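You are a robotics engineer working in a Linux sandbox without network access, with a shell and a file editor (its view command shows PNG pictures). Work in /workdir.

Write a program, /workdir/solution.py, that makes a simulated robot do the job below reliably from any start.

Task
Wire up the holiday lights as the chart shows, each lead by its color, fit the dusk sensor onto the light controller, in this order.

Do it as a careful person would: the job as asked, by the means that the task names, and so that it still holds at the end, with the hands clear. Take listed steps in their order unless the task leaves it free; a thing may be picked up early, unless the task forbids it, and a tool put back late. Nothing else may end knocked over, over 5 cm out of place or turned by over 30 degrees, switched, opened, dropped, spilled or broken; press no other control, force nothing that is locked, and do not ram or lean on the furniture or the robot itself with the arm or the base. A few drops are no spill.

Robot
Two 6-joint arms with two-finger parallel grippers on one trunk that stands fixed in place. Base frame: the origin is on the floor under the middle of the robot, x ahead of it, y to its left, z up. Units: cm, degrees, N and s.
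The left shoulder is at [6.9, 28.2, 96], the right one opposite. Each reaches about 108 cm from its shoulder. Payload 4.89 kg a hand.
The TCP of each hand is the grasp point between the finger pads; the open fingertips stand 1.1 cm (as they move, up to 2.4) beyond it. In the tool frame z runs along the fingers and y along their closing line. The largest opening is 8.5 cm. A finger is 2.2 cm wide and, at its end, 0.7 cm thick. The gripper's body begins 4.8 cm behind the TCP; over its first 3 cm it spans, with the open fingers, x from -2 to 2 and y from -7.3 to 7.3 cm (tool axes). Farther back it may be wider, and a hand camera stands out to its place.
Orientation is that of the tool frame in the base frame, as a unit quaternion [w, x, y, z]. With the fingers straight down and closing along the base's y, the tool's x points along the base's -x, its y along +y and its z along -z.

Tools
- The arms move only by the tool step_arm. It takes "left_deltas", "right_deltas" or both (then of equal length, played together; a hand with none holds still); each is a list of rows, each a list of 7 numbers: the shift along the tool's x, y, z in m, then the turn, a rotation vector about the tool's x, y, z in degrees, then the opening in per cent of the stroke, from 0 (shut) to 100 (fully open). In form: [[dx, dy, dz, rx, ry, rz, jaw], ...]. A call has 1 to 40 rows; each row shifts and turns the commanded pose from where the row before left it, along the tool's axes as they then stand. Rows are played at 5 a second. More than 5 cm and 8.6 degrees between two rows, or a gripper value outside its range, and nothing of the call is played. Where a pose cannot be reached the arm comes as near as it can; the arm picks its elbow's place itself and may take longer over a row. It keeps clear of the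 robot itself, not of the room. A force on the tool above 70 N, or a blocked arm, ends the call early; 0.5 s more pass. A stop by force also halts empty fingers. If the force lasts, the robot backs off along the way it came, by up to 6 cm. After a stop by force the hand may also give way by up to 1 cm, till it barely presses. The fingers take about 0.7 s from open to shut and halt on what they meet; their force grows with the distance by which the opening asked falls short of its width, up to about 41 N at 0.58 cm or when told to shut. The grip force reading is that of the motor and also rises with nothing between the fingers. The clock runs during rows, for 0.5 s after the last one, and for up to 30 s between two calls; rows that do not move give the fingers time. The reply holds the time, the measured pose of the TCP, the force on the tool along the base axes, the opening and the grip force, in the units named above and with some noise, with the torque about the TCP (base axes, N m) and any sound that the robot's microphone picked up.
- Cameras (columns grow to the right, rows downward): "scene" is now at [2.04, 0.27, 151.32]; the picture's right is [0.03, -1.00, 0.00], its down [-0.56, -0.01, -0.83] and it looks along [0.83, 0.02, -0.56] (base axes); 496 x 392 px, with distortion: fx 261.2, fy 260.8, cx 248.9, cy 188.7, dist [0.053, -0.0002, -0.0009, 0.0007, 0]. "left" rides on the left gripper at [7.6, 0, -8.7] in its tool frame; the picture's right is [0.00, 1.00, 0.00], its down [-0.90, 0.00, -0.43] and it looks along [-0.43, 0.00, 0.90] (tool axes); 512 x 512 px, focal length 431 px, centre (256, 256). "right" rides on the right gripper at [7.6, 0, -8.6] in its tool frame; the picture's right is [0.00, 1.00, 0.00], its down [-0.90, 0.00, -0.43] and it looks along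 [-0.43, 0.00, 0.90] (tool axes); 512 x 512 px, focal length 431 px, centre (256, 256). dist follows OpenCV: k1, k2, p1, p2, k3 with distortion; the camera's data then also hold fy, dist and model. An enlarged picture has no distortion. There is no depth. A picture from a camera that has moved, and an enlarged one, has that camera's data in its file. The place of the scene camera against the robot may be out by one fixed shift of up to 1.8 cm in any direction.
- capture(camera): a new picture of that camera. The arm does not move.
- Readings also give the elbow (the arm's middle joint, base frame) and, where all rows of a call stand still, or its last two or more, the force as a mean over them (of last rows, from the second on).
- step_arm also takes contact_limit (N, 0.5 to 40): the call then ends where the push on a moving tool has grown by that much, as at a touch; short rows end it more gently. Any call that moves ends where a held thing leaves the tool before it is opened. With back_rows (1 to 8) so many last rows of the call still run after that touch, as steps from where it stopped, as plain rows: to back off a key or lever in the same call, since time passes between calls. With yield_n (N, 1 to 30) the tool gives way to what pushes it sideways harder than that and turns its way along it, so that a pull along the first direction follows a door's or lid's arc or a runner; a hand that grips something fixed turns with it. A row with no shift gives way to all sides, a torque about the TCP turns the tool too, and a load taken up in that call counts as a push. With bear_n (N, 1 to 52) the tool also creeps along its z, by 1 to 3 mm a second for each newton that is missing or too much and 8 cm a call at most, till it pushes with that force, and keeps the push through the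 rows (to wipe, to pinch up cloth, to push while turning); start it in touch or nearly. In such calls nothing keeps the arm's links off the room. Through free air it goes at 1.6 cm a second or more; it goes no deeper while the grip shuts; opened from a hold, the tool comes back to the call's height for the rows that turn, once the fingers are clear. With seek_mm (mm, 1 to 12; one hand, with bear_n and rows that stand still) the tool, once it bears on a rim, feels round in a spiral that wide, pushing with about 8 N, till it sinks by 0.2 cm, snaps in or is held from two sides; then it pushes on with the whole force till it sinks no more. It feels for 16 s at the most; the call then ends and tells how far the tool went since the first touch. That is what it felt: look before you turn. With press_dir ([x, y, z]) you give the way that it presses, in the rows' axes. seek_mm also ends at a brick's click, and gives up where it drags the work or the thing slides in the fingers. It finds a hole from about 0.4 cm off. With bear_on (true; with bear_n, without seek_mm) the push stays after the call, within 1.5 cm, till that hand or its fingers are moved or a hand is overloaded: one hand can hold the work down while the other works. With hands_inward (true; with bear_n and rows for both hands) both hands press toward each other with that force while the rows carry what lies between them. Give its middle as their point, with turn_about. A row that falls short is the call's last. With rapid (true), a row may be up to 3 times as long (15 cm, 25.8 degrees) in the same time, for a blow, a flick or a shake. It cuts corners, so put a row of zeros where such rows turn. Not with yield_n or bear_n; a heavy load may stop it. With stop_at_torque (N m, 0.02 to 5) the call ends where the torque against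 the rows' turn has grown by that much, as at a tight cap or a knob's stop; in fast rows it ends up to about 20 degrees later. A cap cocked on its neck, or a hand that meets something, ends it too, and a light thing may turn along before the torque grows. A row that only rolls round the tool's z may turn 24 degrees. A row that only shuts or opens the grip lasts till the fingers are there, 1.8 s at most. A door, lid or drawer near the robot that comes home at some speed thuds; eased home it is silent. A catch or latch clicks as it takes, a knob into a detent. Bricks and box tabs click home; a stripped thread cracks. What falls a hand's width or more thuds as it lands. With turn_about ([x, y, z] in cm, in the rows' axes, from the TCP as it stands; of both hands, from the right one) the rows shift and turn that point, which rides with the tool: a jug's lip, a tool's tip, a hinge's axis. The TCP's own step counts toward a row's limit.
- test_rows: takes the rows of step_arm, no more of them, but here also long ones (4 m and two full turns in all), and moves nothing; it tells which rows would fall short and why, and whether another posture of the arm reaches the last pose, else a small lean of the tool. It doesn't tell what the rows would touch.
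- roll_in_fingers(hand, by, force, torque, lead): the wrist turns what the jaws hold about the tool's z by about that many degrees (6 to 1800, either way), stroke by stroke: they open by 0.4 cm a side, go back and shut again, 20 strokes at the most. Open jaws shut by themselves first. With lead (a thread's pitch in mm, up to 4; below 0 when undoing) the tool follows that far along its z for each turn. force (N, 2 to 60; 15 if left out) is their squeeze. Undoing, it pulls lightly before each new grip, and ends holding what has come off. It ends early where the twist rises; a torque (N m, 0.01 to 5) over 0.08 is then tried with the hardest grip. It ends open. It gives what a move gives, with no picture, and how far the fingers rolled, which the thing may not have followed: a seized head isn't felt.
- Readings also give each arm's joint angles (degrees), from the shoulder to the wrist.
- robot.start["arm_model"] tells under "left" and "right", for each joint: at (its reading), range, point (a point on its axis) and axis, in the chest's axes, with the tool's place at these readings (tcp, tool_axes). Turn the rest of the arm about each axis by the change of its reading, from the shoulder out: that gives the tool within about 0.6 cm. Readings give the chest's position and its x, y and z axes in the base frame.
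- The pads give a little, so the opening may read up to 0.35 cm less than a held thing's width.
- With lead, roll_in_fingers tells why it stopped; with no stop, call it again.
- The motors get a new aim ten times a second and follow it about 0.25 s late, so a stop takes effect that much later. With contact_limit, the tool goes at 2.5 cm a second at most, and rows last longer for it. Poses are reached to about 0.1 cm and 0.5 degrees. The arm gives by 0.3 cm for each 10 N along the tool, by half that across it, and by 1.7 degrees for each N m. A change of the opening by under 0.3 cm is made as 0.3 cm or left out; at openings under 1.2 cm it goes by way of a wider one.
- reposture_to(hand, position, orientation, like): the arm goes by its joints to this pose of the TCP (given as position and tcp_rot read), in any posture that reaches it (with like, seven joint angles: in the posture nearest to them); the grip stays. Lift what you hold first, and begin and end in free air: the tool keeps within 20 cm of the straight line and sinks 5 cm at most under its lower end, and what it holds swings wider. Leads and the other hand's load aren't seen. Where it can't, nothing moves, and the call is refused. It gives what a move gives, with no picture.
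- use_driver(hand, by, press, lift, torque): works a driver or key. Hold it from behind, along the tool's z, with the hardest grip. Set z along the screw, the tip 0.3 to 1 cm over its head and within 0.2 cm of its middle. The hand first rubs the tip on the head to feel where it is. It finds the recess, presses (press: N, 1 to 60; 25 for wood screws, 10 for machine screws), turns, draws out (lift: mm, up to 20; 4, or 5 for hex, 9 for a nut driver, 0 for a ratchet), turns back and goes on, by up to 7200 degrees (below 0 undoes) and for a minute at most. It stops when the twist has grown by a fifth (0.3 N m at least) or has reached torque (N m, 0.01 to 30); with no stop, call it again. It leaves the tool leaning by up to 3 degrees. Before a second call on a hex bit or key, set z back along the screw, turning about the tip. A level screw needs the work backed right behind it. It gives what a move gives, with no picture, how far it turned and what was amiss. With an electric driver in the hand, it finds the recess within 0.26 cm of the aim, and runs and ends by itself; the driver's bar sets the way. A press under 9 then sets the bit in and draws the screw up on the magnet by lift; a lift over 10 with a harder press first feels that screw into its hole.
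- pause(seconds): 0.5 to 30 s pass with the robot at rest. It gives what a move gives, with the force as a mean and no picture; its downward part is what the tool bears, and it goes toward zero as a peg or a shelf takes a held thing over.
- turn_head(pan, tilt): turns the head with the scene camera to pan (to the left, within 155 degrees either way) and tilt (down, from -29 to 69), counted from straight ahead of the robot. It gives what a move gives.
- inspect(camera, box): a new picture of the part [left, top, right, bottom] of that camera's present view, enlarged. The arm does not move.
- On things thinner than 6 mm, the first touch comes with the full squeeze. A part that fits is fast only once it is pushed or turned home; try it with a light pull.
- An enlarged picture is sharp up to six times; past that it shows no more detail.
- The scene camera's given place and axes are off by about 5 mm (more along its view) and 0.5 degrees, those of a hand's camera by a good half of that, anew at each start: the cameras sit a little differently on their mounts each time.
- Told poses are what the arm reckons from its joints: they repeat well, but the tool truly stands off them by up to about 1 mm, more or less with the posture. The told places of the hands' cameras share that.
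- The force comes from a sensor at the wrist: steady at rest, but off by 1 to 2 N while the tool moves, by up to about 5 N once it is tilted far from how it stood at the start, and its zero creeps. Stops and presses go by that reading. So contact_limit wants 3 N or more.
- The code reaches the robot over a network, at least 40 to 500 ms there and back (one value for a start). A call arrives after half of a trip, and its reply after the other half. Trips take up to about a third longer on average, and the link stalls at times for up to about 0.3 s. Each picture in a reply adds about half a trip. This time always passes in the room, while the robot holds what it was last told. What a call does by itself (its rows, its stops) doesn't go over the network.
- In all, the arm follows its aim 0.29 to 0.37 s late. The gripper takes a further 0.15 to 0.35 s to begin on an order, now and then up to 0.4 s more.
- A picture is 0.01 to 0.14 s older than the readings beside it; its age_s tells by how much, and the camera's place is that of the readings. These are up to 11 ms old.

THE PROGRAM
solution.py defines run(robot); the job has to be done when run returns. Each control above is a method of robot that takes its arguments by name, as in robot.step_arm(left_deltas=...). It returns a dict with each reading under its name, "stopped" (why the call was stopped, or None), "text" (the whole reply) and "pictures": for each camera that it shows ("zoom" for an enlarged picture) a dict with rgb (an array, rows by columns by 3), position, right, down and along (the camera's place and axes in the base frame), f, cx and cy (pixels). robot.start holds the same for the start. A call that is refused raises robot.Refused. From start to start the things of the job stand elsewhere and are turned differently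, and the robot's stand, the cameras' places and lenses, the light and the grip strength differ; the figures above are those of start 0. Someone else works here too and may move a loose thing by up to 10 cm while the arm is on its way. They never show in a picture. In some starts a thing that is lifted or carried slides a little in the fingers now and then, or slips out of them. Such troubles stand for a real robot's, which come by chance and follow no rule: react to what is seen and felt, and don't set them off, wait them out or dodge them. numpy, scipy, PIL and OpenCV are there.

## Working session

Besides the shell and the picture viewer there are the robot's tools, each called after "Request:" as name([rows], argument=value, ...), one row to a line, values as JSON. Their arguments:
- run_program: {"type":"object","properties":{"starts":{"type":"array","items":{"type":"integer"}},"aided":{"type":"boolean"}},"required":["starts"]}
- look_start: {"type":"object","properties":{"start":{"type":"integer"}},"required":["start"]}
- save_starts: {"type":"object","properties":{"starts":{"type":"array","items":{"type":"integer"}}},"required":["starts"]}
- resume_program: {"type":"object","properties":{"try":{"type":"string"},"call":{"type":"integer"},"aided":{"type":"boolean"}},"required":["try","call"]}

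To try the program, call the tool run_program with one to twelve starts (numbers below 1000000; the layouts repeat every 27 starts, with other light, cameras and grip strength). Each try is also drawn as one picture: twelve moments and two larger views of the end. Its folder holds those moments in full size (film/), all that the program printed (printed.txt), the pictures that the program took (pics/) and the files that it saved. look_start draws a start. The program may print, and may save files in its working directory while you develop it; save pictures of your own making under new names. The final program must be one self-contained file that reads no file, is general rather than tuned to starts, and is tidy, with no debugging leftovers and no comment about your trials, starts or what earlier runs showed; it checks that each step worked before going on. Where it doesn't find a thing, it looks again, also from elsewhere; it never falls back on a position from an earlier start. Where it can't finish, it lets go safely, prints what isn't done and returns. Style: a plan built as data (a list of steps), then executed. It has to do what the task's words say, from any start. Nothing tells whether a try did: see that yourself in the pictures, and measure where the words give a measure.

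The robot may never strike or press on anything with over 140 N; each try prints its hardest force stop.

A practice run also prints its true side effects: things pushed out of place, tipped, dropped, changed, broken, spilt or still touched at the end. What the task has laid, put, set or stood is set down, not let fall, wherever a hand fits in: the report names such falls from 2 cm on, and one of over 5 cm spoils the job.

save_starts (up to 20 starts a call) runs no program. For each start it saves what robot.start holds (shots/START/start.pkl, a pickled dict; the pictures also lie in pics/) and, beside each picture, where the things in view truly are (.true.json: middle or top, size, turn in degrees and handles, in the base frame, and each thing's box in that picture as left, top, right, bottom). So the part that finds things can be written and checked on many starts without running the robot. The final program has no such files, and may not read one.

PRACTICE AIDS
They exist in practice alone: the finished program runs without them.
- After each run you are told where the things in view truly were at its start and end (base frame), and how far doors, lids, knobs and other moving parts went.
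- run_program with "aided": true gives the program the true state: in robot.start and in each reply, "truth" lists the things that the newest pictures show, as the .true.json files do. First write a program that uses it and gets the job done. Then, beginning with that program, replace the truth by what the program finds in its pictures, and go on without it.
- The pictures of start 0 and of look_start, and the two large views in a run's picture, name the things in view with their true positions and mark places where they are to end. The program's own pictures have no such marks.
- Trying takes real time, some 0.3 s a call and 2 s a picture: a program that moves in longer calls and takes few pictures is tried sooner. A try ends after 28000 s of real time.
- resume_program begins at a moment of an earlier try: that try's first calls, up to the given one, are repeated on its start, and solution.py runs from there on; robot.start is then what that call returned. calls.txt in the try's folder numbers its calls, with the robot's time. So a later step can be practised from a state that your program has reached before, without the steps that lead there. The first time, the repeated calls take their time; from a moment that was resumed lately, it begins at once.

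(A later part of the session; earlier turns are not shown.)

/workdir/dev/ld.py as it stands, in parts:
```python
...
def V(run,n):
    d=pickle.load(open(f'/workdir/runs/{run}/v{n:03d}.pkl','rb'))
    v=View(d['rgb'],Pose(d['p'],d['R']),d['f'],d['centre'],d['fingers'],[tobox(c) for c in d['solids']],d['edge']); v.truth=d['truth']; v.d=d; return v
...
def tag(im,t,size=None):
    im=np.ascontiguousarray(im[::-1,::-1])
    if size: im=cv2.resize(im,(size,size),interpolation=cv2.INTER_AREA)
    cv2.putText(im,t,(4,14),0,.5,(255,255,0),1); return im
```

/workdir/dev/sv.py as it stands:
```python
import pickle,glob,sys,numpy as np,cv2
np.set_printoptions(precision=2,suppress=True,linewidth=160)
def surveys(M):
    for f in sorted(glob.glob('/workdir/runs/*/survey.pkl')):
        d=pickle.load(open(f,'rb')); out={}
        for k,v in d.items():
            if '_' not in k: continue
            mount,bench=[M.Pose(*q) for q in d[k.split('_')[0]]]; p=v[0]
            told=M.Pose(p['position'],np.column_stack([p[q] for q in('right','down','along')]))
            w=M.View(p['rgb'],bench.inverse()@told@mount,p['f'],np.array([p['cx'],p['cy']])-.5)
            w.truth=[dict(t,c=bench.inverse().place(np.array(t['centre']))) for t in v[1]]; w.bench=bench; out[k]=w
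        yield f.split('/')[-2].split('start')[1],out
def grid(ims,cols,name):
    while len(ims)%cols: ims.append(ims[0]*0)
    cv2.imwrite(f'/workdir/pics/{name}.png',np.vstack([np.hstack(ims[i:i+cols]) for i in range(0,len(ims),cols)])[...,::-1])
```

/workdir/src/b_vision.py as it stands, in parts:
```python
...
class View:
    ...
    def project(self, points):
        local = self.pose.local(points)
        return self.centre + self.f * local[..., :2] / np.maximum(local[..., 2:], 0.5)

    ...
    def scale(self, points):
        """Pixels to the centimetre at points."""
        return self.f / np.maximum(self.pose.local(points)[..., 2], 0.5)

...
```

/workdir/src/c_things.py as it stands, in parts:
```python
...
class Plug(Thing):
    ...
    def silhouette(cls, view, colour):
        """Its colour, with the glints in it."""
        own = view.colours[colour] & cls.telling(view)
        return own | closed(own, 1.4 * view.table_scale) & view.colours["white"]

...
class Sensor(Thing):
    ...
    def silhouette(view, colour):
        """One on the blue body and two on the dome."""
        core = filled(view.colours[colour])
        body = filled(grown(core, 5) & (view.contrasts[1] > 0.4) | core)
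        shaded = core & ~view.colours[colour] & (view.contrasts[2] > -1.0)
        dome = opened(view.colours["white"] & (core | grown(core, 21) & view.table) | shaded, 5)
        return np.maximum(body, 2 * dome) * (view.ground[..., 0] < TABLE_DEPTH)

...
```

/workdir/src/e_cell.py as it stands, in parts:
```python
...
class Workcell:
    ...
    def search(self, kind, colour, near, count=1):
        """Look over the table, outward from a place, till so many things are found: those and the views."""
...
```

```bash
cd /workdir; cat src/e_cell.py
```

```text
# ---------------------------------------------------------------------------------------- workcell

class Workcell:
    """Both arms and what stands on the bench: moving, looking, taking and putting."""

    def __init__(self, robot):
        self.link = Link(robot)
        self.arms = [Arm(self.link, "left"), Arm(self.link, "right")]  # the one last at work comes first
        self.sockets = {f"output {k}": place for k, place in enumerate(OUTPUTS, 1)}
        self.wired = {}
        self.chart = None
        self.edge = -TABLE_DEPTH
        self.housings = []
        self.fittings = []
        self.failed_grasps = []

    @property
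    def solids(self):
        plugs = [Box(Pose(self.sockets[socket] - 2.2 * X), np.array([2.2, 0.7, 0.7])) for socket in self.wired]
        return self.housings + self.fittings + plugs + ([Box(self.chart, CHART_HALF)] if self.chart else [])

    # Moving

    def clearance(self, arm, poses, opening, load=None):
        """The least gap between the arm and the solids at these tool poses; -inf if it can't take them up."""
        hand = hand_spheres(opening)
        if load:
            hand = np.vstack([hand, [*load.pose.p, 0.65 * load.width]])
        spheres = []
        for pose in poses:
            spare, roll, wrist = arm.posture(pose)
            if spare < 0 or abs(roll) > ROLL_LIMIT:
                return -np.inf
            spheres += [wrist, np.column_stack([pose.place(hand[:, :3]), hand[:, 3]])]
        spheres = np.vstack(spheres)
        return min((box.distance(spheres[:, :3]) - spheres[:, 3]).min() for box in self.solids + [UNDER_TABLE])

    def route(self, arm, goal, opening):
        """The shortest of a few ways to a goal that keeps well clear, or else the clearest."""
        def exits(pose):
            def raised(start, height):
                return start.shifted(max(height - start.p[2], 0) * Z)

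            def in_front(start):
                return start.shifted(min(LANE - start.p[0], 0) * X)

            back = pose.backed(10)
            ways = [[pose], [pose, raised(pose, 18)], [pose, back], [pose, back, raised(back, 34)]]
            return ways + [way + [in_front(way[-1])] for way in ways] + [[pose, pose.backed(25)]]

        def length(way):
            return np.linalg.norm(np.diff([pose.p for pose in way], axis=0), axis=1).sum() + 0.1 * len(way)

        def gap(way):
            steps = [pose for here, there in itertools.pairwise(way) for pose in arm.way(here, there, 2.0)]
            return self.clearance(arm, steps[1:] or steps, opening, arm.load)

        wanted = min(2.0, *(max(self.clearance(arm, [pose], opening, arm.load), 0) for pose in (arm.pose, goal))) - 0.2
        best = (-np.inf, None)
        for way in sorted((out + back[::-1] for out in exits(arm.pose) for back in exits(goal)), key=length):
            best = max(best, (gap(way), way), key=lambda pair: pair[0])
            if best[0] >= wanted:
                break
        if best[0] < min(wanted, 0.2):
            raise Setback("there is no clear way for the arm")
        return best[1][1:]

    def travel(self, arm, goal, opening=None):
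        """Bring an arm to a pose, with the other out of its way; gently, if it carries something."""
        self.arms.sort(key=lambda other: other is not arm)
        self.retire(self.arms[1])
        self.move(arm, goal, opening)

    def move(self, arm, goal, opening=None):
        if opening is not None and opening < arm.opening:
            arm.grip(opening)
        way = self.route(arm, goal, arm.width)
        if not (arm.go(*way, stride=2.0, guard=CARRY_GUARD) if arm.load else arm.go(*way)):
            raise Setback(f"the {arm.name} arm was stopped on its way")
        if opening is not None and opening > arm.opening:
            arm.grip(opening)

    def retire(self, arm):
        if np.linalg.norm(arm.pose.p - arm.rest.p) > 2:
            self.move(arm, arm.rest)

    # Looking

    def look(self, arm):
        picture = self.link.call("capture", camera=arm.name)["pictures"][arm.name]
        told = Pose(picture["position"], np.column_stack([picture[axis] for axis in ("right", "down", "along")]))
        tool = arm.pose
        fingers = [tool.place(sphere[:3] + corners(sphere[3] + 0.1)) for sphere in hand_spheres(arm.width)
                   if sphere[2] > -6 and sphere[3] <= 1]
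        return View(picture["rgb"], arm.bench.inverse() @ told @ arm.mount, picture["f"],
                    np.array([picture["cx"], picture["cy"]]) - 0.5, fingers, self.solids, self.edge)

    def looks(self, aims):
        """Views, one by one, for those aims (point, distance, heading, pitch) that an arm can take up."""
        for point, distance, heading, pitch in aims:
            poses = [looking_at(point, distance, attitude(heading, pitch + more)) for more in (0, 8, 16)]
            for pose, arm in itertools.product(poses, self.arms):
                if arm.posture(pose)[0] > 2 and self.clearance(arm, [pose], STROKE) > 2:
                    self.travel(arm, pose, STROKE)
                    yield self.look(arm)
                    break

    def find(self, kind, colour, views):
        supports = self.housings + [POST_SHOULDER] if kind is Sensor else []
        return [thing for view in views for thing in kind.find(view, colour, supports)]

    def find_again(self, thing, view):
        return [seen for seen in self.find(type(thing), thing.colour, [view])
                if np.linalg.norm(seen.pose.p - thing.pose.p) < thing.doubt]

    def look_closer(self, thing):
        """The clearest sighting of a doubtful thing from close by, as a list; empty if it isn't there."""
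        sightings = []
        aims = [(thing.pose.p, distance, heading, pitch)
                for distance in (26, 40) for heading, pitch in ((0, -12), (40, 5), (-40, 5))]
        for view in itertools.islice(self.looks(aims), 2):
            sightings = distinct(sightings + self.find_again(thing, view))
            if sightings and sightings[0].misfit < thing.clear_misfit:
                break
        return sightings[:1]

    def look_round(self, plug):
        """Look at a plug from several sides, since its cable may hold it tilted."""
        heading, sightings = bearing(plug.pose.R[:, 0]), []
        for view in self.looks((plug.pose.p, 24, *way) for way in ((heading + 90, 15), (0, -20), (heading - 90, 15))):
            sightings += [(view.pose.p, seen) for seen in self.find_again(plug, view)[:1]]
        if len(sightings) < 2:
            return plug
        tilted = plug.triangulate(sightings)
        return tilted if abs(elevation(tilted.pose.R[:, 0])) > 6 or tilted.pose.p[2] > plug.pose.p[2] + 0.3 else plug

    def search(self, kind, colour, near, count=1):
        """Look over the table, outward from a place, till so many things are found: those and the views."""
        rows = (-6, 14) if kind is Sensor else (-6,)
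        places = [np.array([x, y, 0]) for x in rows for y in near[1] + np.arange(-112, 113, 28) if abs(y) < WORK_WIDTH]
        places.sort(key=lambda place: np.linalg.norm(place - near))
        aims = [(place, 44, 0, 8) for place in places] + [(place + (4, 14, 0), 36, 0, -8) for place in places]
        things, views = [], []
        for view in self.looks(aims):
            views.append(view)
            for seen in self.find(kind, colour, [view]):
                if len(things) < count and len(distinct(things + [seen])) > len(things):
                    things = distinct(things + ([seen] if seen.misfit < kind.clear_misfit else self.look_closer(seen)))
            if len(things) == count:
                break
        return things, views

    def bare_spots(self, views, colours, ideal, room):
        """Places on the table with so much room from leads of these colours, roomy ones near an ideal first."""
        spots = lattice(np.arange(self.edge + 5, 14, 1.5), np.arange(-WORK_WIDTH, WORK_WIDTH + 1, 2.0), 0).reshape(-1, 3)
        rooms = np.max([view.room(spots, colours) for view in views], 0)
        order = np.argsort(np.linalg.norm(spots - ideal, axis=1) - 5 * np.minimum(rooms, room + 2))
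        return spots[order][rooms[order] > room]

    # Taking and putting

    def can_grasp(self, arm, grasp, thing, margin=0.35, reach=0.3):
        """Whether an arm gets to a grasp with a margin from the solids, and with some reach to spare."""
        way = (grasp.backed(back) for back in np.linspace(0, HOVER, 5))
        return arm.posture(grasp)[0] > reach and self.clearance(arm, way, thing.opening) > margin

    def choose(self, thing, goals, firm=False, acceptable=lambda goal: True):
        """An arm and a grasp that take a thing and can hold it at one of the goals, with that goal."""
        ups = np.reshape([goal.R[2] for goal in goals], (-1, 3))
        refused = set()
        for grasp in thing.grasps(firm):
            if any(grasp.is_near(failed, 0.7, 20) for failed in self.failed_grasps[-4:]):
                continue
            hold = thing.pose.inverse() @ grasp
            from_above = np.flatnonzero((ups @ hold.R[:, 2] < -0.64) & (np.abs(ups @ hold.R[:, 1]) < 0.15))
            for arm in self.arms:
                if len(from_above) and self.can_grasp(arm, grasp, thing):
                    for k in from_above:
                        if k not in refused and self.can_grasp(arm, goals[k] @ hold, thing, reach=2.0):
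                            if acceptable(goals[k]):
                                return arm, grasp, goals[k]
                            refused.add(k)
        return None

    def within_reach(self, things):
        return [thing for thing in things if self.choose(thing, [thing.pose])]

    def take(self, thing, goals, **demands):
        """Go over a thing, look again from close by and pick it up: gives the arm and the goal it suits."""
        for _ in range(4):
            choice = self.choose(thing, goals, **demands)
            if not choice:
                self.failed_grasps.clear()
                raise Awkward(f"no grasp suits the {thing}")
            arm, grasp, goal = choice
            self.travel(arm, grasp.backed(HOVER), thing.opening)
            sightings = self.find(type(thing), thing.colour, [self.look(arm)])
            if not sightings:
                raise Awkward(f"the {thing} is not seen from close by")
            before, seen = thing.pose, nearest(sightings, thing.pose.p)
            if not (thing.triangulated and seen.pose.is_near(before, 1.8, 180)):
                thing = seen
            grasp = thing.pose @ before.inverse() @ grasp
            if thing.pose.is_near(before, 1.2, 20) and self.can_grasp(arm, grasp, thing, margin=0.2, reach=0.1):
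                self.pinch(arm, grasp, thing)
                return arm, goal
        raise Awkward(f"the {thing} is seen elsewhere each time")

    def pinch(self, arm, grasp, thing):
        """Lower the fingers round a thing, shut them and lift; a second time higher, to clear a cable."""
        for rise in (0.0, CABLE_WIDTH):
            arrived = rise or arm.go(grasp.backed(2.2), guard=TOUCH)
            if arrived and not arm.go(grasp.backed(rise), stride=0.2, guard=TOUCH):
                arm.go(arm.pose.backed(0.1))
            if grasp.local(arm.pose.p)[2] < -0.7:
                break
            arm.grip(0)
            if abs(arm.width - thing.width) < min(0.2, 0.6 * thing.width):
                held = arm.pose.inverse() @ thing.pose
                arm.origin = thing.pose
                arm.load = replace(thing, pose=Pose(held.p * (1, 0, 1), grasp.R.T @ thing.pose.R), level=0.0)
                if not arm.go(arm.pose.shifted(self.way_up(arm, grasp, thing)), guard=CARRY_GUARD):
                    self.failed_grasps.append(grasp)
                    raise Awkward(f"the {thing} is held back")
                return
            arm.grip(thing.opening)
        self.failed_grasps.append(grasp)
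        raise Awkward(f"the fingers did not get hold of the {thing}")

    def way_up(self, arm, grasp, thing):
        """The shift that lifts a thing: back along the fingers, or more steeply where it would scrape a housing."""
        def gap(shift):
            steps = np.outer(np.linspace(0.25, 1, 4), shift)
            beside = min(box.distance(thing.pose.p + steps).min() for box in self.housings) - thing.width / 2
            return min(beside, self.clearance(arm, map(grasp.shifted, steps), thing.width), 0.5)

        slant = 0 if thing.level else grasp.R[:, 2] / grasp.R[2, 2] - Z
        return max((thing.lift * (Z + k * slant) for k in (1, 0.7, 0.4, 0)), key=gap)

    def lay_down(self, arm, goal):
        """Carry the load to a resting pose on the table, set it down and let go."""
        tool = goal @ arm.load.pose.inverse()
        self.carry(arm, tool.shifted(arm.load.lift * Z))
        if arm.go(tool.shifted(1.2 * Z), guard=TOUCH):
            arm.go(tool, stride=0.2, guard=TOUCH)
        self.release(arm)

    def carry(self, arm, tool):
        """Bring the load to a tool pose; a lead goes by the lane, where its cable stays clear of the sockets."""
        if arm.load.colour in LEAD_COLOURS and abs(tool.p[1] - arm.pose.p[1]) > 3:
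            for pose in (arm.pose, tool):
                if pose.p[0] > LANE + 1:
                    self.move(arm, Pose([LANE, pose.p[1], max(pose.p[2], arm.pose.p[2])], pose.R))
        self.move(arm, tool)

    def release(self, arm):
        if arm.strain.any():
            arm.go(arm.pose, stride=0.3)
        opening, arm.load = arm.load.opening, None
        arm.grip(opening)
        arm.go(arm.pose.backed(HOVER), stride=1.0)

    def enter(self, arm, seat):
        """Bring the load before its seat and feel for the way in, till it has gone in some way."""
        fit = arm.load.fit
        tool = seat @ arm.load.pose.inverse()
        sideways = tool.R[:, 1] * np.sign(tool.R[1, 1])
        self.carry(arm, tool.shifted(-(fit.length + 2) * fit.inward))
        for a, b in fit.offsets:
            mouth = tool.shifted(a * sideways + b * np.cross(fit.inward, sideways) - fit.length * fit.inward)
            arm.go(mouth.shifted(-0.8 * fit.inward), stride=0.3, guard=CARRY_GUARD)
            arm.tare, self.link.heard = arm.force, ""
            depths = (-0.3,) if fit.spiral else (-0.4, fit.length + 1)
            arm.go(*(mouth.shifted(depth * fit.inward) for depth in depths), stride=0.12, guard=fit.probe)
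            if fit.spiral:
                arm.seek(fit.inward, fit.probe, fit.spiral)
            depth = (arm.pose.p - mouth.p) @ fit.inward
            if "snap" in self.link.heard or depth > fit.entry:
                return
            arm.go(arm.pose.shifted(-(depth + 0.8) * fit.inward), stride=0.3)
        raise Awkward(f"the {arm.load} did not find its way in")

    def push_home(self, arm):
        """Push the load on till it snaps in; True if it then stands a light pull."""
        inward = arm.load.fit.inward
        if "snap" not in self.link.heard:
            arm.bear(inward, FIRM_PUSH, 0.9)
        if "snap" not in self.link.heard:
            return False
        return arm.bear(-inward, TEST_PULL, 0.5) and "pop" not in self.link.heard

    def press_down(self, top):
        """Press on a point with the shut fingertips; True if something snaps in."""
        for arm, pitch in itertools.product(self.arms, range(0, 41, 5)):
            high, low = (Pose(top + (fingertip(0) + rise) * Z, attitude(0, pitch)) for rise in (2.5, -0.4))
            if arm.posture(high)[0] > 1 and self.clearance(arm, [high, low], 0) > 0.5:
                self.travel(arm, high, 0)
                arm.tare, self.link.heard = arm.force, ""
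                if not arm.go(low, stride=0.15, guard=TOUCH):
                    arm.bear(-Z, FIRM_PUSH, 1.0)
                arm.go(high, stride=0.4)
                return "snap" in self.link.heard
        return False

    def let_go(self, arm):
        """Leave a hand empty and raised. Its load goes back to where it lay, or else down on the spot."""
        with suppress(Setback):
            if arm.load:
                self.lay_down(arm, arm.origin)
        with suppress(Setback):
            if arm.load:
                height = arm.pose.place(arm.load.pose.p)[2]
                arm.go(arm.pose.shifted(-height * Z), stride=0.25, guard=TOUCH)
                self.release(arm)
        with suppress(Setback):
            if arm.opening < Cable.opening:
                arm.grip(Plug.opening)
            if arm.pose.p[2] < HOVER:
                arm.go(arm.pose.backed(HOVER), stride=1.0)
```

```bash
cd /workdir; cat src/f_job.py; cat dev/hook.py
```

```text
# --------------------------------------------------------------------------------------------- job

class Job(Workcell):
    """The steps of the job. Each looks afresh, so that it can be tried again after a setback."""

    def __init__(self, robot):
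        super().__init__(robot)
        self.runs = {}  # for each lead's colour, the two sockets that the chart gives it
        self.whereabouts = {}
        self.wary = False  # whether the step in hand has met a setback

    def calibrate(self, name):
        """Find the controller with a hand's camera, and measure both from several sides."""
        arm = next(arm for arm in self.arms if arm.name == name)
        for y in (5, -15, 25):
            if "controller" not in self.whereabouts:
                self.travel(arm, Pose([62, arm.side * y, 97], attitude(0, 30)))
                if found := find_outputs(self.look(arm)):
                    self.whereabouts["controller"] = found[1]
        if "controller" not in self.whereabouts:
            raise Setback("the controller is not seen")
        sightings = []
        for distance, heading, pitch, lean in CALIBRATION_VIEWS:
            middle = sightings[-1][2] if sightings else self.whereabouts.pop("controller")
            pose = looking_at(middle, distance, attitude(arm.side * heading, pitch, arm.side * lean))
            if arm.posture(pose)[0] < 1:
                continue
            self.travel(arm, pose)
            view = self.look(arm)
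            if found := find_outputs(view):
                sightings.append((view, *found))
            elif not sightings:
                break
        if len(sightings) < len(CALIBRATION_VIEWS) - 1:
            raise Setback("the controller's sockets are not seen from enough sides")
        arm.mount, arm.bench = fit_calibration(sightings)
        self.whereabouts["controller"] = arm.bench.place(OUTPUTS[1])

    def survey(self):
        """Find the lights and the table's edge, and note roughly where the leads lie."""
        self.housings, self.fittings = [CONTROLLER], list(CONTROLLER_FITTINGS)
        aims = [([-6, y, 0], 44, 0, 12) for y in (28, 0, -28)] + [([0, y, 4], 34, 0, 25) for y in range(-50, 51, 20)]
        views, lights = [], {}
        for view in self.looks(aims):
            views.append(view)
            lights = find_lights(view) | lights
            if len(views) >= 3 and len(lights) == len(LIGHTS):
                break
        else:
            raise Setback("not all lights are seen")
        self.sockets |= lights
        self.edge = np.median([find_edge(view) for view in views[:3]]) + 0.4
        for light, socket in lights.items():
            self.housings.append(LIGHT_BASE.shifted(socket[1] * Y))
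            self.fittings += [box.shifted(socket[1] * Y) for box in [LIGHT_FLANGE, *ornament(light)]]
        views = [replace(view, solids=self.solids, edge=self.edge) for view in views]
        for colour in LEAD_COLOURS:
            points = lead_points(views, [colour])
            self.whereabouts[colour] = np.median(points, 0) if len(points) else np.zeros(3)

    def measure_socket(self, light):
        """Place a light's socket exactly, from straight ahead."""
        for view in self.looks((self.sockets[light], distance, 0, pitch) for distance, pitch in ((22, 25), (28, 35))):
            if light in (found := find_lights(view)):
                self.sockets[light] = np.array([0, found[light][1], SOCKET_HEIGHT])
                return
        raise Setback(f"the {light}'s socket is not seen")

    def study_chart(self):
        """Find where the chart stands and read its rows."""
        self.chart = None
        aims = [([29, y, 19], 52, heading, 35) for y in (0, -10, 10) for heading in (0, -15, 15)]
        for view in self.looks(aims):
            if (chart := find_chart(replace(view, solids=self.housings))) and (rows := read_chart(view, chart)):
                self.chart = chart
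                self.runs = {colour: (f"output {k}", light) for k, (colour, light) in enumerate(rows, 1)}
                return
        raise Setback("the chart can't be read")

    def clear_the_lane(self):
        """If the sensor lies where cables will be drawn, put it aside."""
        for _ in range(6):
            views = list(self.looks(([-4, y, 0], 44, 0, 8) for y in (-38, -8)))
            sensors = distinct(self.find(Sensor, "blue", views))
            if not sensors:
                return
            self.whereabouts["blue"] = place = sensors[0].pose.p
            if place[0] > 0 and gap_between([place], lead_points(views, LEAD_COLOURS)) > 4:
                return
            self.set_aside(sensors[0])

    def set_aside(self, sensor):
        """Stand the sensor beyond the last light. Where no one grasp does that, turn it on the open table."""
        aside = np.array([6, min(socket[1] for socket in self.sockets.values()) - 18, 0])
        in_the_open = np.array([LANE - 1, aside[1] - 6, 0])
        views = list(self.looks([((aside + in_the_open) / 2, 44, 0, 8)]))

        def leads_on(pose):
            laid = replace(sensor, pose=pose, level=0.0)
            return rest == UPRIGHT or self.choose(laid, sensor.restings(pose.p * (1, 1, 0), 0, rest - 1))

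        for ideal, rest in [(aside, UPRIGHT)] + [(in_the_open, rest) for rest in (UPRIGHT, LYING, UPSIDE_DOWN)]:
            spots = self.bare_spots(views, LEAD_COLOURS, ideal, 4.5)[:3]
            goals = [pose for spot in spots for pose in sensor.restings(spot, 0, rest)]
            if self.choose(sensor, goals, acceptable=leads_on):
                break
        arm, goal = self.take(sensor, goals, acceptable=leads_on)
        self.whereabouts["blue"] = goal.p
        self.lay_down(arm, goal)

    def tethers(self, colour):
        """The sockets that a lead is plugged into."""
        return [self.sockets[socket] for socket in self.wired if self.wired[socket] == colour]

    def is_slack(self, colour, spot, tail=0.0):
        """Whether a lead easily gets to a spot with a tail of some length to spare."""
        return all(8 < np.linalg.norm(spot - tether) < LEAD_LENGTH - 10 - tail for tether in self.tethers(colour))

    def loose_plugs(self, colour):
        """The loose plugs of a lead that a hand can get at, and the views that were taken to find them."""
        plugs, views = self.search(Plug, colour, self.whereabouts[colour], 2 - len(self.tethers(colour)))
        if plugs:
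            self.whereabouts[colour] = np.mean([plug.pose.p for plug in plugs], 0)
        return self.within_reach(plugs), views

    def lay_along(self, plug, views, y):
        """Carry a plug along the lane, and lay it on bare table near a y."""
        side, ideal = np.sign(y - plug.pose.p[1]), np.array([LANE - 2, y, 0])
        views = views + list(self.looks([(np.clip(ideal, -58, 58), 44, 0, 8)]))
        spots = self.bare_spots(views, other_leads(plug.colour), ideal, 3.0)
        arm, goal = self.take(plug, [pose for spot in spots[:10] for pose in plug.restings(spot, 75 * side)[:7]])
        self.lay_down(arm, goal)
        self.whereabouts[plug.colour] = goal.p - side * LEAD_LENGTH / 2 * Y

    def draw_out(self, colour):
        """If a lead touches others, draw it out sideways, so that it doesn't pull them into a heap later."""
        plugs, views = self.loose_plugs(colour)
        own, others = lead_points(views, [colour]), np.vstack([lead_points(views, other_leads(colour)), OUTPUTS[1]])
        if not plugs or not len(own) or len(plugs) == 2 and gap_between(own, others) > 2.5:
            return
        middle = (own[:, 1].min() + own[:, 1].max()) / 2
        side = np.sign(middle - np.mean(others[:, 1]))
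        y = side * min(np.max(side * others[:, 1]) + 6 + LEAD_LENGTH, WORK_WIDTH)
        if side * (y - middle) > LEAD_LENGTH / 2 + 3:
            self.lay_along(max(plugs, key=lambda plug: side * plug.pose.p[1]), views, y)

    def unwind(self, caught, free, views):
        """Turn a lead end for end, its free plug first, which undoes a turn round another lead."""
        y = caught.pose.p[1]
        half = np.sign(free.pose.p[1] - y) * (LEAD_LENGTH / 2 + 3)
        self.lay_along(free, views, y - half)
        plugs, views = self.loose_plugs(caught.colour)
        if len(plugs) == 2:
            self.lay_along(nearest(plugs, caught.pose.p), views, y + half)

    def tug(self, colour, views, end):
        """Drag one end of a lead a little way onto the open table, by the cable behind it."""
        stretches = self.within_reach(distinct(self.find(Cable, colour, views)))
        if not stretches:
            raise Setback(f"no stretch of the {colour} lead lies free")
        stretch = nearest(stretches, end)
        axis, tail = stretch.pose.R[:, 0], stretch.pose.p - end
        ideal = stretch.pose.p + 12 * np.sign(axis @ tail) * axis
        ideal[0] = np.clip(ideal[0], self.edge + 7, LANE + 4)
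        views = views + list(self.looks([(ideal, 46, 0, 8)]))
        spots = [spot for spot in self.bare_spots(views, other_leads(colour), ideal, 2.0)
                 if np.linalg.norm(spot - stretch.pose.p) > 6 and self.is_slack(colour, spot, np.linalg.norm(tail))]
        goals = [pose for spot in spots[:20] for pose in stretch.restings(spot, bearing(axis))]
        self.lay_down(*self.take(stretch, goals))
        self.whereabouts[colour] = ideal

    def free_up(self, colour, socket):
        """Change how the plug for a socket lies, where it is caught, out of sight or out of reach."""
        place, tethers = self.sockets[socket], self.tethers(colour)
        anchor = tethers[0] if tethers else place
        plugs, views = self.search(Plug, colour, self.whereabouts[colour], 2 - len(tethers))
        plugs.sort(key=lambda plug: np.linalg.norm(plug.pose.p - place))
        ends = [plug.pose.p for plug in plugs]
        ends += sorted(lead_points(views, [colour]), key=lambda point: -np.linalg.norm(point - anchor))
        if not ends:
            raise Setback(f"the {colour} lead is not seen")
        if len(plugs) == 2 and any(gap_between(ends[:1], lead_points(views, [other])) < 5
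                                   for other in other_leads(colour) if not self.tethers(other)):
            self.unwind(*plugs, views)
        else:
            self.tug(colour, views, ends[0])

    def relay(self, plug, seat):
        """Move a plug that no one grasp can bring to its seat to a place on the table from where one can."""
        between_arms = self.arms[0].bench.local(np.zeros(3))[1]
        ideal = np.array([LANE - 4, np.clip(seat.p[1], between_arms - 10, between_arms + 10), 0])
        views = list(self.looks([(ideal, 46, 0, 8)]))
        spots = [spot for spot in self.bare_spots(views, other_leads(plug.colour), ideal, plug.opening / 2 + 1.2)
                 if self.is_slack(plug.colour, spot)]
        heading = 60 * np.sign(ideal[1] - plug.pose.p[1])
        arm, goal = self.take(plug, [pose for spot in spots[:60] for pose in plug.restings(spot, heading)],
                              acceptable=lambda pose: self.choose(replace(plug, pose=pose), [seat], firm=True))
        self.whereabouts[plug.colour] = goal.p
        self.lay_down(arm, goal)

    def straighten(self, arm, tether, seat):
        """Carry a lead's second plug out till the cable is nearly straight, so that no loop stays before the sockets."""
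        far = Pose(tether + (STRETCH[0], STRETCH[1] * np.sign(seat.p[1] - tether[1]), 0)) @ arm.load.pose.inverse()
        if self.clearance(arm, [far], arm.width, arm.load) > 1:
            self.carry(arm, far)

    def connect(self, colour, socket):
        """Push the nearest loose plug of a lead into a socket."""
        seat = Pose(self.sockets[socket] - PLUG_HALF[0] * X)
        for _ in range(3):
            plugs, _ = self.loose_plugs(colour)
            if not plugs:
                raise Awkward(f"no {colour} plug lies within reach")
            plug = nearest(plugs, seat.p)
            if self.wary:
                plug = self.look_round(plug)
            if self.choose(plug, [seat], firm=True):
                break
            self.relay(plug, seat)
        else:
            raise Setback(f"no arm brings the {colour} plug to {socket}")
        arm, _ = self.take(plug, [seat], firm=True)
        for tether in self.tethers(colour):
            self.straighten(arm, tether, seat)
        self.enter(arm, seat)
        if not self.push_home(arm):
            arm.go(arm.pose.shifted(-2.5 * X), stride=0.3)
            raise Awkward(f"the {colour} plug did not go home")
        self.wired[socket] = colour
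        self.release(arm)

    def check_wiring(self):
        """Look at every socket, and connect again what has come out."""
        for socket, colour in sorted(self.wired.items(), key=lambda item: -self.sockets[item[0]][1]):
            if any(is_empty(view, self.sockets[socket]) for view in self.looks([(self.sockets[socket], 28, 0, 22)])):
                del self.wired[socket]
                self.whereabouts[colour] = self.sockets[socket]
        for colour, run in self.runs.items():
            for socket in run:
                if socket not in self.wired:
                    self.connect(colour, socket)

    def locate_sensor(self):
        sensors, _ = self.search(Sensor, "blue", self.whereabouts.get("blue", POST_SEAT - 20 * Y))
        if not sensors:
            raise Setback("the sensor is not seen")
        self.whereabouts["blue"] = sensors[0].pose.p
        return sensors[0]

    def put_on(self, sensor):
        """Bring the sensor onto its post and push; True if it is fast."""
        seats = [Pose(SENSOR_SEAT, turn(Z, spin)) for spin in sorted(range(-165, 181, 15), key=abs)]
        for _ in range(5):
            if not sensor.on_post and self.choose(sensor, seats, firm=True):
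                break
            self.set_aside(sensor)
            sensor = self.locate_sensor()
        arm, seat = self.take(sensor, seats, firm=True)
        self.enter(arm, seat)
        self.whereabouts["blue"] = SENSOR_SEAT
        fast = self.push_home(arm)
        self.release(arm)
        return fast or self.press_down(SENSOR_TOP)

    def fit_sensor(self):
        """Snap the sensor onto its post, and look that it sits there."""
        sensor = self.locate_sensor()
        if not (sensor.on_post and self.press_down(SENSOR_TOP) or self.put_on(sensor)):
            raise Setback("the sensor did not snap on")
        if not any(seen.on_post for seen in self.look_closer(Sensor("blue", Pose(SENSOR_SEAT)))):
            raise Setback("the sensor is not on its post")


# -------------------------------------------------------------------------------------------- plan

@dataclass
class Step:
    """An action of the job. Its remedy is for things that keep lying awkwardly; an optional step may be left out."""
    title: str
    action: Callable
    arguments: tuple = ()
    tries: int = 3
    remedy: Callable | None = None
    optional: bool = False


PREPARATION = [
    *(Step(f"calibrate the {name} hand", Job.calibrate, (name,)) for name in ("left", "right")),
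    Step("survey the bench", Job.survey),
    *(Step(f"measure the {light}'s socket", Job.measure_socket, (light,)) for light in ("star", "cane", "tree")),
    Step("read the chart", Job.study_chart),
]


def plan_from_chart(job):
    """The leads one by one, those that cross the fewest others first, and then the sensor."""
    spans = {colour: sorted(job.sockets[socket][1] for socket in run) for colour, run in job.runs.items()}

    def awkwardness(colour):
        low, high = spans[colour]
        return sum(a < high and low < b for a, b in spans.values()), high - low

    plan = [Step("put the sensor out of the way", Job.clear_the_lane, tries=5, optional=True)]
    for colour in sorted(job.runs, key=awkwardness):
        plan.append(Step(f"draw the {colour} lead free", Job.draw_out, (colour,), optional=True))
        plan += [Step(f"plug the {colour} lead into {socket}", Job.connect, (colour, socket), 11, Job.free_up)
                 for socket in job.runs[colour]]
    return plan + [Step("check the wiring", Job.check_wiring), Step("fit the dusk sensor", Job.fit_sensor, tries=8)]


def attempt(job, step):
    """Try a step till it works or its tries are used up; True if it worked."""
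    awkward = 0
    for tried in range(step.tries):
        job.wary = tried > 0
        try:
            step.action(job, *step.arguments)
            return True
        except Setback as setback:
            print(f"{step.title}: {setback}")
            job.let_go(job.arms[0])
            awkward += isinstance(setback, Awkward)
            if step.remedy and awkward == 2:
                awkward = 0
                attempt(job, Step(step.title, step.remedy, step.arguments, tries=1))
    return False


def execute(job, plan):
    """Carry out steps in their order; gives the titles of those that are left undone."""
    for done, step in enumerate(plan):
        if not attempt(job, step) and not step.optional:
            return [left.title for left in plan[done:] if not left.optional]
    return []


def run(robot):
    job = Job(robot)
    if undone := execute(job, PREPARATION):
        undone += ["wire the lights", "fit the dusk sensor"]
    else:
        undone = execute(job, plan_from_chart(job))
    for arm in job.arms:
        with suppress(Setback):
            job.retire(arm)
    print("Not done: " + "; ".join(undone) if undone else "Done.")


# ---- dev hooks
import pickle as _pk, time as _tm
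np.set_printoptions(precision=2, suppress=True, linewidth=200)
_LOG = open('log.txt', 'w'); _J = []; _N = [0]
def _log(*a):
    _print(f"[{_J[0].link.readings['time_s']:.0f}]" if _J else '', *a, file=_LOG, flush=True)
def _ps(p): return f"{p.p} hd{bearing(-p.R[:,0]):.0f} tilt{np.degrees(np.arccos(np.clip(-p.R[2,2],-1,1))):.0f}"
def _ts(t): return f"{t} {t.pose.p} hd{bearing(t.pose.R[:,0]):.0f} up{t.pose.R[2,2]:.0f} mis{t.misfit:.2f}"
def _wrap(cls, name, before=None, after=None):
    f = getattr(cls, name)
    def g(self, *a, **k):
        if before: before(self, *a, **k)
        r = f(self, *a, **k)
        if after: after(self, r, *a, **k)
        return r
    setattr(cls, name, g)
_wrap(Job, '__init__', after=lambda s, r, *a: _J.append(s))
def _after_call(s, r, tool, **k):
    if tool == 'step_arm':
        arm = next(a for a in _J[0].arms if a.name + '_deltas' in k)
        _log('    .', arm.name[0], len(k[arm.name + '_deltas']), _ps(arm.pose), 'F', arm.force.round(1), 'w', arm.width, r.get('heard') or '', ('STOP ' + r['stopped'][:170]) if r['stopped'] else '')
    elif r.get('heard'): _log('    . heard', r['heard'])
_wrap(Link, 'call', after=_after_call)
def _truth(arm):
    return [dict(t, c=arm.bench.local(np.array(t['centre']))) for t in (arm.link.readings.get('truth') or []) if 'centre' in t]
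def _after_look(s, v, arm):
    _N[0] += 1; _log('  look', _N[0], arm.name)
    _pk.dump(dict(rgb=v.rgb, p=v.pose.p, R=v.pose.R, f=v.f, centre=v.centre, fingers=v.fingers, solids=[b.corners(.25) for b in v.solids], edge=v.edge, truth=_truth(arm), tool=(arm.pose.p, arm.pose.R), width=arm.width, load=arm.load and (arm.load.colour, arm.load.pose.p, arm.load.pose.R)), open(f'v{_N[0]:03d}.pkl', 'wb'))
_wrap(Workcell, 'look', after=_after_look)
def _after_find(s, r, kind, colour, views):
    for t in r if kind is not Cable else []:
        T = [q for q in _truth(s.arms[0]) if ('plug' in q['name'] or 'sensor' in q['name']) and np.linalg.norm(q['c'] - t.pose.p) < 2]
        _log('   found', _ts(t), *[f"| true {q['c']} hd{(q['yaw']+270)%360-180:.0f} tilt{q['tilt']}" for q in T[:1]])
_wrap(Workcell, 'find', after=_after_find)
_wrap(Workcell, 'take', before=lambda s, t, *a, **k: _log(' take', _ts(t)), after=lambda s, r, *a, **k: _log(' took', r[0].name, 'hold', r[0].load.pose.p, 'goal', r[1].p, round(bearing(r[1].R[:, 0]))))
def _before_push(s, arm, seat, *a):
    _log(' push', seat.p)
    if 'truth' in s.link.readings:
        s.look(arm); e = arm.pose.place(arm.load.pose.p)
        _log('   INHAND', *[f"{q['name']} err {q['c']-e} tilt{q['tilt']} yaw{q['yaw']}" for q in _truth(arm) if np.linalg.norm(q['c'] - e) < 2.5])
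def _after_carry(s, r, arm, tool):
    if tool.p[2] > 8 or abs(tool.place(arm.load.pose.p)[2] - 3.8) < 0.05: _before_push(s, arm, tool @ arm.load.pose)
_wrap(Workcell, 'carry', after=_after_carry)
_wrap(Workcell, 'push_home', after=lambda s, r, arm: _log(' push_home', r, s.link.heard, (arm.force - arm.tare).round(1)))
_wrap(Workcell, 'press_down', after=lambda s, r, *a: _log(' press_down', r))
_wrap(Workcell, 'let_go', before=lambda s, a: _log(' let_go'))
_wrap(Setback, '__init__', before=lambda s, *a: _log('SETBACK', *a))
_ip = is_empty
def is_empty(v, s):
    r = _ip(v, s)
    if r: _log('NOT PLUGGED', s)
    return r
_ex = execute
def execute(job, plan):
    def wrapped(step):
        def f(*a):
            _log('STEP', step.title, f'cpu{_tm.process_time():.0f}'); return step.action(*a)
        return replace(step, action=f)
    return _ex(job, [wrapped(s) for s in plan])

_print = print
def print(*a):
    if str(a[0]).startswith(('Done', 'Not done')): _print(str(a[0])[:80])
    else: _log('PRINT', *a)
_run = run
def run(robot):
    try: _run(robot)
    except Exception as e:
        import traceback; _log('CRASH', traceback.format_exc()); _print('CRASH', repr(e)[:100])
_wrap(Job, 'tug', before=lambda s, c, v, *a: _log(' tug', c, *a))
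_wrap(Job, 'unwind', before=lambda s, *a: _log('SETBACK unwind'))
_wrap(Workcell, 'look_round', after=lambda s, r, *a: r.triangulated and _log('SETBACK tilted', r.pose.p, round(elevation(r.pose.R[:, 0]))))
```

```bash
cd /workdir; cat dev/ld.py dev/ed.py dev/show.py dev/sum.py dev/stress.py; ls dev /tmp/*.py; ls runs | tr '\n' ' '
```

```text
import sys,glob,types; sys.path.insert(0,'/workdir/dev')
from sv import *
M=types.ModuleType('M'); sys.modules['M']=M
exec(compile(''.join(open(f).read() for f in sorted(glob.glob('/workdir/src/*.py'))),'/workdir/solution.py','exec'),M.__dict__)
from M import *
def tobox(c):
    E=np.array([c[4]-c[0],c[2]-c[0],c[1]-c[0]]); return Box(Pose(c.mean(0),unit(E).T),np.linalg.norm(E,axis=1)/2-.25)
def V(run,n):
    d=pickle.load(open(f'/workdir/runs/{run}/v{n:03d}.pkl','rb'))
    v=View(d['rgb'],Pose(d['p'],d['R']),d['f'],d['centre'],d['fingers'],[tobox(c) for c in d['solids']],d['edge']); v.truth=d['truth']; v.d=d; return v
def masks(v):
    im=v.rgb//2
    for n,c in dict(red=(255,0,0),white=(255,255,255),black=(0,255,255),blue=(0,0,255)).items(): im[v.colours[n]]=c
    im[~v.table]=im[~v.table]//3+np.uint8([50,0,50]); return im
def tag(im,t,size=None):
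    im=np.ascontiguousarray(im[::-1,::-1])
    if size: im=cv2.resize(im,(size,size),interpolation=cv2.INTER_AREA)
    cv2.putText(im,t,(4,14),0,.5,(255,255,0),1); return im
def sub(p, a, b):
    p='/workdir/src/'+p; s=open(p).read(); assert s.count(a)==1,(p,s.count(a),a[:60]); open(p,'w').write(s.replace(a,b))
def between(p, a, z, b):
    p='/workdir/src/'+p; s=open(p).read(); assert s.count(a)==1,(p,s.count(a),a); i=s.index(a); j=s.index(z,i+1) if z else len(s); open(p,'w').write(s[:i]+b+s[j:])
A,B,C,D,E,F='a_base.py b_vision.py c_things.py d_arm.py e_cell.py f_job.py'.split()
import sys; sys.path.insert(0,'/workdir/dev')
from ld import *
import os
if os.path.exists('/workdir/pics/a.png'): os.remove('/workdir/pics/a.png')
cols,size=int(sys.argv[1]),int(sys.argv[2]); ims=[]
for a in sys.argv[3:]:
    r,ns=a.split(':'); r=r.replace('_','_start')
    for n in ns.split(','):
        v=V(r,int(n.rstrip('mg'))); im=masks(v) if 'm' in n else v.rgb.copy()
        if 'g' in n:
            for y in range(-80,81,5):
                for u in (-25,-10,5): cv2.circle(im,tuple(v.project([u,y,0]).astype(int)),3 if y%25==0 else 1,(0,255,0),-1)
        ims.append(tag(im,a.split(':')[0]+':'+n,size))
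grid(ims,cols,'a')
import re,sys,glob
for d in sorted(sum((glob.glob('/workdir/runs/'+a+'*') for a in sys.argv[1:] if a[0]!='-'),[])):
    out=[];step='';pk=0;prev=None
    for l in open(d+'/log.txt'):
        t=l.split(']')[0][1:]
        if 'STEP' in l: step=' '.join(w for w in l.split()[2:-1] if w not in('the','lead','into','plug'))
        elif 'SETBACK' in l or 'CRASH' in l or 'NOT PLUGGED' in l:
            m=l.split('] ',1)[1].strip().replace('SETBACK ','')
            out.append('+' if prev==(step,m) else f'\n  !{t} v{lk} {step}: {m};'); prev=(step,m)
        elif '  look ' in l: lk=l.split()[2]
        elif ' take ' in l: lk0=int(lk)
        elif ' push ' in l: pk=0
        elif 'INHAND' in l:
            m=re.search(r'err \[(.*?)\] tilt(\d+)',l)
            if m and ('-v' in sys.argv or max(abs(float(x)) for x in m[1].split())>0.25): out.append('['+','.join(m[1].split())+f' t{m[2]}]')
        elif 'STOP' in l: pk+=1
        elif 'push_home' in l: out.append(f"{'ok' if 'True' in l else 'NO'}{pk}"+('(pop)' if 'pop' in l else '')); prev=None
        elif 'press_down' in l: out.append('press'+l.split()[-1])
        elif ' took ' in l: out.append('^' if int(lk)-lk0==1 else f'(re{lk})^')
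        elif ' tug' in l: out.append('TUG')
    print(d.split('/')[-1],' '.join(out).replace('^ ','^'))

# ---- dev stress: injected faults
_RNG = [None]
def _rng():
    if _RNG[0] is None: _RNG[0] = np.random.default_rng(int(_J[0].link.robot.start['pictures']['scene']['rgb'].sum()))
    return _RNG[0]
_BUDGET = dict(slip=2, tug=1, sensor=1, slide=1)
_connect = Job.connect
def _con(self, colour, socket):
    if _BUDGET['tug'] and self.tethers(colour) and _rng().random() < 0.4:
        _BUDGET['tug'] -= 1; self.free_up(colour, socket)
    _connect(self, colour, socket)
Job.connect = _con
_play = Arm.play
def _pl(self, rows, **o):
    kind = 'sensor' if isinstance(self.load, Sensor) else 'slip'
    if self.load and o.get('contact_limit') == CARRY_GUARD and _BUDGET[kind] and _rng().random() < (0.2 if kind == 'sensor' else 0.06) and (kind != 'sensor' or self.pose.p[2] < 8):
        _BUDGET[kind] -= 1
        n = int(_rng().integers(1, min(len(rows), 3 if kind == 'sensor' else 99)))
        _play(self, rows[:n], **o); _log('SETBACK INJECT slip', self.pose.p)
        load, self.load = self.load, None
        self.grip(load.width + 1.0); self.go(self.pose.backed(2.0)); self.grip(0); self.load = load
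        return _play(self, [self.row()])
    return _play(self, rows, **o)
Arm.play = _pl
_entries = Workcell.enter
def _en(self, arm, seat):
    if _BUDGET['slide'] and _rng().random() < 0.2:
        _BUDGET['slide'] -= 1; a = _rng().uniform(0, 6.28); d = 0.5 * np.array([np.cos(a), 0, np.sin(a)])
        arm.load.pose = arm.load.pose.shifted(d); _log('SETBACK INJECT slide', -d)
    return _entries(self, arm, seat)
Workcell.enter = _en
/tmp/a.py
/tmp/ba.py
/tmp/e1.py
/tmp/e2.py
/tmp/e3.py
/tmp/e4.py
/tmp/e5.py
/tmp/s.py
/tmp/t.py
/tmp/t10.py
/tmp/t11.py
/tmp/t2.py
/tmp/t3.py
/tmp/t4.py
/tmp/t5.py
/tmp/t6.py
/tmp/t7.py
/tmp/t8.py
/tmp/t9.py
/tmp/tc.py
/tmp/x.py

dev:
e1.py
e2.py
e3.py
e4.py
e5.py
ed.py
ends.py
fake.py
geo.py
hook.py
ld.py
lib0.py
lib1.py
mkresume.py
mont.py
p1.py
pushes.py
resume.py
sens.py
show.py
smoke.py
stress.py
sum.py
sv.py
x1.py
x2.py
002_start1 004_start0 005_start0 006_start0 007_start11 007_start13 007_start18 007_start25 007_start5 007_start6 008_start13 008_start6 009_start11 009_start12 009_start14 009_start16 009_start18 009_start19 009_start2 009_start20 009_start22 009_start23 009_start25 009_start9 010_start9 011_start9 012_start0 012_start1 012_start23 012_start6 014_start2 014_start9 015_start13 015_start18 015_start2 015_start23 015_start3 015_start6 016_start13 016_start18 016_start2 016_start23 016_start3 016_start6 017_start9 018_start10 018_start11 018_start12 018_start33 018_start4 018_start40 018_start5 018_start7 018_start8 018_start9 019_start1013 019_start1014 019_start1015 019_start1016 019_start1018 019_start1019 019_start1020 019_start1021 019_start1023 019_start1024 019_start1025 020_start1015 020_start1017 020_start1021 020_start1022 020_start1023 020_start1026 020_start1027 020_start1031 020_start1032 020_start1039 021_start1021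 021_start1031 021_start1037 021_start1039 021_start1048 022_start1031 023_start1021 024_start1021 025_start1021 026_start1021 026_start1031 026_start1044 026_start1048 026_start1049 026_start1059 026_start1064 026_start1066 027_start1082 027_start1083 027_start1084 027_start1085 027_start1087 027_start1088 027_start1089 027_start1090 028_start1087 029_start1084 030_start1083 030_start1084 030_start1087 030_start1088 030_start1089 030_start1092 030_start1094 030_start1095 031_start1013 031_start1015 031_start1018 031_start1019 031_start1024 031_start1064 032_start1013 032_start1015 032_start1018 032_start1019 032_start1024 032_start1064 
```

```bash
cd /workdir; cat dev/sens.py; cat dev/sv.py | head -40; grep -n "blue" runs/030_start1087/log.txt | tail -n 30; grep -n "look\|SETBACK" runs/030_start1087/log.txt | tail -n 50 | tr '\n' ' '
```

```text
from ld import *
import os
def sensor_views(pat='01[24]_*'):
    for d in sorted(glob.glob('/workdir/runs/'+pat)):
        r=d.split('/')[-1]
        for f in sorted(glob.glob(d+'/v*.pkl')):
            v=V(r,int(f[-7:-4]))
            if v.d['load'] or not v.solids: continue
            for t in v.truth:
                if 'sensor' in t['name']:
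                    px=v.project(t['c']); s=v.scale(t['c'])
                    if (px>2*s).all() and (px<512-2*s).all() and v.colours['blue'].sum()>4*s*s: yield r[2:].replace('_start','_')+':'+f[-6:-4],v,t
def crop(v,c,im,half=2.6,size=200):
    px=v.project(c); s=v.scale(c); k=size/(2*half*s)
    A=np.array([[k,0,size/2-k*px[0]],[0,k,size/2-k*px[1]]]); return cv2.warpAffine(im,A,(size,size)),A
if __name__=='__main__':
    L=sorted(sensor_views(),key=lambda x:-x[1].scale(x[2]['c'])); ims=[]
    print(len(L))
    for n,v,t in L[:12]:
        for im in (v.rgb,masks(v)):
            c,A=crop(v,t['c'],im)
            if t['tilt']<5 and im is v.rgb:
                for part,col in ((Sensor.body,(0,255,0)),(Sensor.dome,(255,0,0))):
                    q=v.project(part+t['c']-(0,0,.17))@A[:,:2].T+A[:,2]; cv2.polylines(c,[cv2.convexHull(q.astype(np.int32))],True,col,1)
            ims.append(tag(c,n))
    grid(ims,6,'a')
import pickle,glob,sys,numpy as np,cv2
np.set_printoptions(precision=2,suppress=True,linewidth=160)
def surveys(M):
    for f in sorted(glob.glob('/workdir/runs/*/survey.pkl')):
        d=pickle.load(open(f,'rb')); out={}
        for k,v in d.items():
            if '_' not in k: continue
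            mount,bench=[M.Pose(*q) for q in d[k.split('_')[0]]]; p=v[0]
            told=M.Pose(p['position'],np.column_stack([p[q] for q in('right','down','along')]))
            w=M.View(p['rgb'],bench.inverse()@told@mount,p['f'],np.array([p['cx'],p['cy']])-.5)
            w.truth=[dict(t,c=bench.inverse().place(np.array(t['centre']))) for t in v[1]]; w.bench=bench; out[k]=w
        yield f.split('/')[-2].split('start')[1],out
def grid(ims,cols,name):
    while len(ims)%cols: ims.append(ims[0]*0)
    cv2.imwrite(f'/workdir/pics/{name}.png',np.vstack([np.hstack(ims[i:i+cols]) for i in range(0,len(ims),cols)])[...,::-1])
536:[928] PRINT fit the dusk sensor: the blue sensor is not seen from close by
542:[933]    found blue sensor [-11.32 -48.01   1.4 ] hd180 up-1 mis0.04
545:[935]  take blue sensor [-11.32 -48.01   1.4 ] hd180 up-1 mis0.04
549:[940] SETBACK the blue sensor is not seen from close by
550:[940] PRINT fit the dusk sensor: the blue sensor is not seen from close by
556:[945]    found blue sensor [-11.36 -48.02   1.4 ] hd180 up-1 mis0.04
559:[947]  take blue sensor [-11.36 -48.02   1.4 ] hd180 up-1 mis0.04
563:[953]    found blue sensor [-12.07 -48.11   1.7 ] hd59 up0 mis0.46
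566:[957]    found blue sensor [-11.48 -47.87   1.4 ] hd180 up-1 mis0.04
569:[960] SETBACK the blue sensor is not seen from close by
570:[960] PRINT fit the dusk sensor: the blue sensor is not seen from close by
576:[965]    found blue sensor [-11.37 -47.98   1.7 ] hd-53 up0 mis0.05
579:[967]  take blue sensor [-11.37 -47.98   1.7 ] hd-53 up0 mis0.05
583:[972] SETBACK the blue sensor is not seen from close by
584:[972] PRINT fit the dusk sensor: the blue sensor is not seen from close by
590:[978]    found blue sensor [-11.36 -48.     1.7 ] hd-53 up0 mis0.04
593:[979]  take blue sensor [-11.36 -48.     1.7 ] hd-53 up0 mis0.04
597:[984] SETBACK the blue sensor is not seen from close by
598:[984] PRINT fit the dusk sensor: the blue sensor is not seen from close by
604:[990]    found blue sensor [-11.39 -48.02   1.7 ] hd-41 up0 mis0.05
607:[992]  take blue sensor [-11.39 -48.02   1.7 ] hd-41 up0 mis0.05
611:[996] SETBACK the blue sensor is not seen from close by
612:[996] PRINT fit the dusk sensor: the blue sensor is not seen from close by
618:[1002]    found blue sensor [-11.43 -48.05   1.7 ] hd48 up0 mis0.05
621:[1004]  take blue sensor [-11.43 -48.05   1.7 ] hd48 up0 mis0.05
625:[1011]    found blue sensor [-13.14 -49.59   1.7 ] hd-80 up0 mis0.32
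628:[1015]    found blue sensor [-11.68 -47.73   1.7 ] hd32 up0 mis0.16
631:[1019]    found blue sensor [-11.89 -47.99   1.7 ] hd-62 up0 mis0.49
634:[1023] SETBACK the blue sensor is not seen from close by
635:[1023] PRINT fit the dusk sensor: the blue sensor is not seen from close by
446:[777]   look 59 right 452:[788]   look 60 left 472:[844]   look 61 left 474:[846]   look 62 left 476:[848]   look 63 left 478:[849]   look 64 left 480:[851]   look 65 left 482:[853]   look 66 left 486:[860]   look 67 right 489:[862]   look 68 right 493:[868]   look 69 right 507:[901]   look 70 right 510:[903]   look 71 right 514:[909]   look 72 right 515:[909] SETBACK the blue sensor is not seen from close by 521:[914]   look 73 right 524:[916]   look 74 right 528:[921]   look 75 right 531:[925]   look 76 right 534:[928]   look 77 right 535:[928] SETBACK the blue sensor is not seen from close by 541:[933]   look 78 right 544:[935]   look 79 right 548:[940]   look 80 right 549:[940] SETBACK the blue sensor is not seen from close by 555:[945]   look 81 right 558:[947]   look 82 right 562:[953]   look 83 right 565:[957]   look 84 right 568:[960]   look 85 right 569:[960] SETBACK the blue sensor is not seen from close by 575:[965]   look 86 right 578:[967]   look 87 right 582:[972]   look 88 right 583:[972] SETBACK the blue sensor is not seen from close by 589:[978]   look 89 right 592:[979]   look 90 right 596:[984]   look 91 right 597:[984] SETBACK the blue sensor is not seen from close by 603:[990]   look 92 right 606:[992]   look 93 right 610:[996]   look 94 right 611:[996] SETBACK the blue sensor is not seen from close by 617:[1002]   look 95 right 620:[1004]   look 96 right 624:[1011]   look 97 right 627:[1015]   look 98 right 630:[1019]   look 99 right 633:[1023]   look 100 right 634:[1023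] SETBACK the blue sensor is not seen from close by 
```

```bash
cd /workdir; cat > dev/senset.py <<'E'
from ld import *
import re,os
def sightings(pat):
    """(run, view number, logged place) for all sensor sightings"""
    for d in sorted(glob.glob('/workdir/runs/'+pat)):
        r=d.split('/')[-1]; lk=None; seen=set()
        if not os.path.exists(d+'/log.txt'): continue
        for l in open(d+'/log.txt'):
            if '  look ' in l: lk=int(l.split()[2])
            elif 'found blue sensor' in l and lk not in seen:
                seen.add(lk)
                m=re.search(r'sensor \[(.*?)\] hd(\S+) up(\S+) mis(\S+)',l)
                yield r,lk,np.array(m[1].split(),float),float(m[2]),float(m[3]),float(m[4])
def crop(v,c,im,half=3.0,size=160):
    px=v.project(c); s=v.scale(c); k=size/(2*half*s)
    A=np.array([[k,0,size/2-k*px[0]],[0,k,size/2-k*px[1]]]); return cv2.warpAffine(im,A,(size,size))
E
cat > /tmp/t12.py <<'E'
import sys; sys.path.insert(0,'/workdir/dev')
from senset import *
ims=[]
for n in (71,72,77,82,83,86,97,98,99,100):
    v=V('030_start1087',n); c=np.array([-11.35,-48,1.4])
    red,blue,light=v.contrasts
    s=Sensor.silhouette(v,'blue')
    g=lambda a:np.dstack([np.clip(a*255,0,255).astype(np.uint8)]*3)
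    for im in (v.rgb,g(blue/1.5),g(-red/1.0),g(s/2.)): ims.append(tag(crop(v,c,im),str(n)))
grid(ims,8,'a')
E
python /tmp/t12.py
```

```text
(no output)
```

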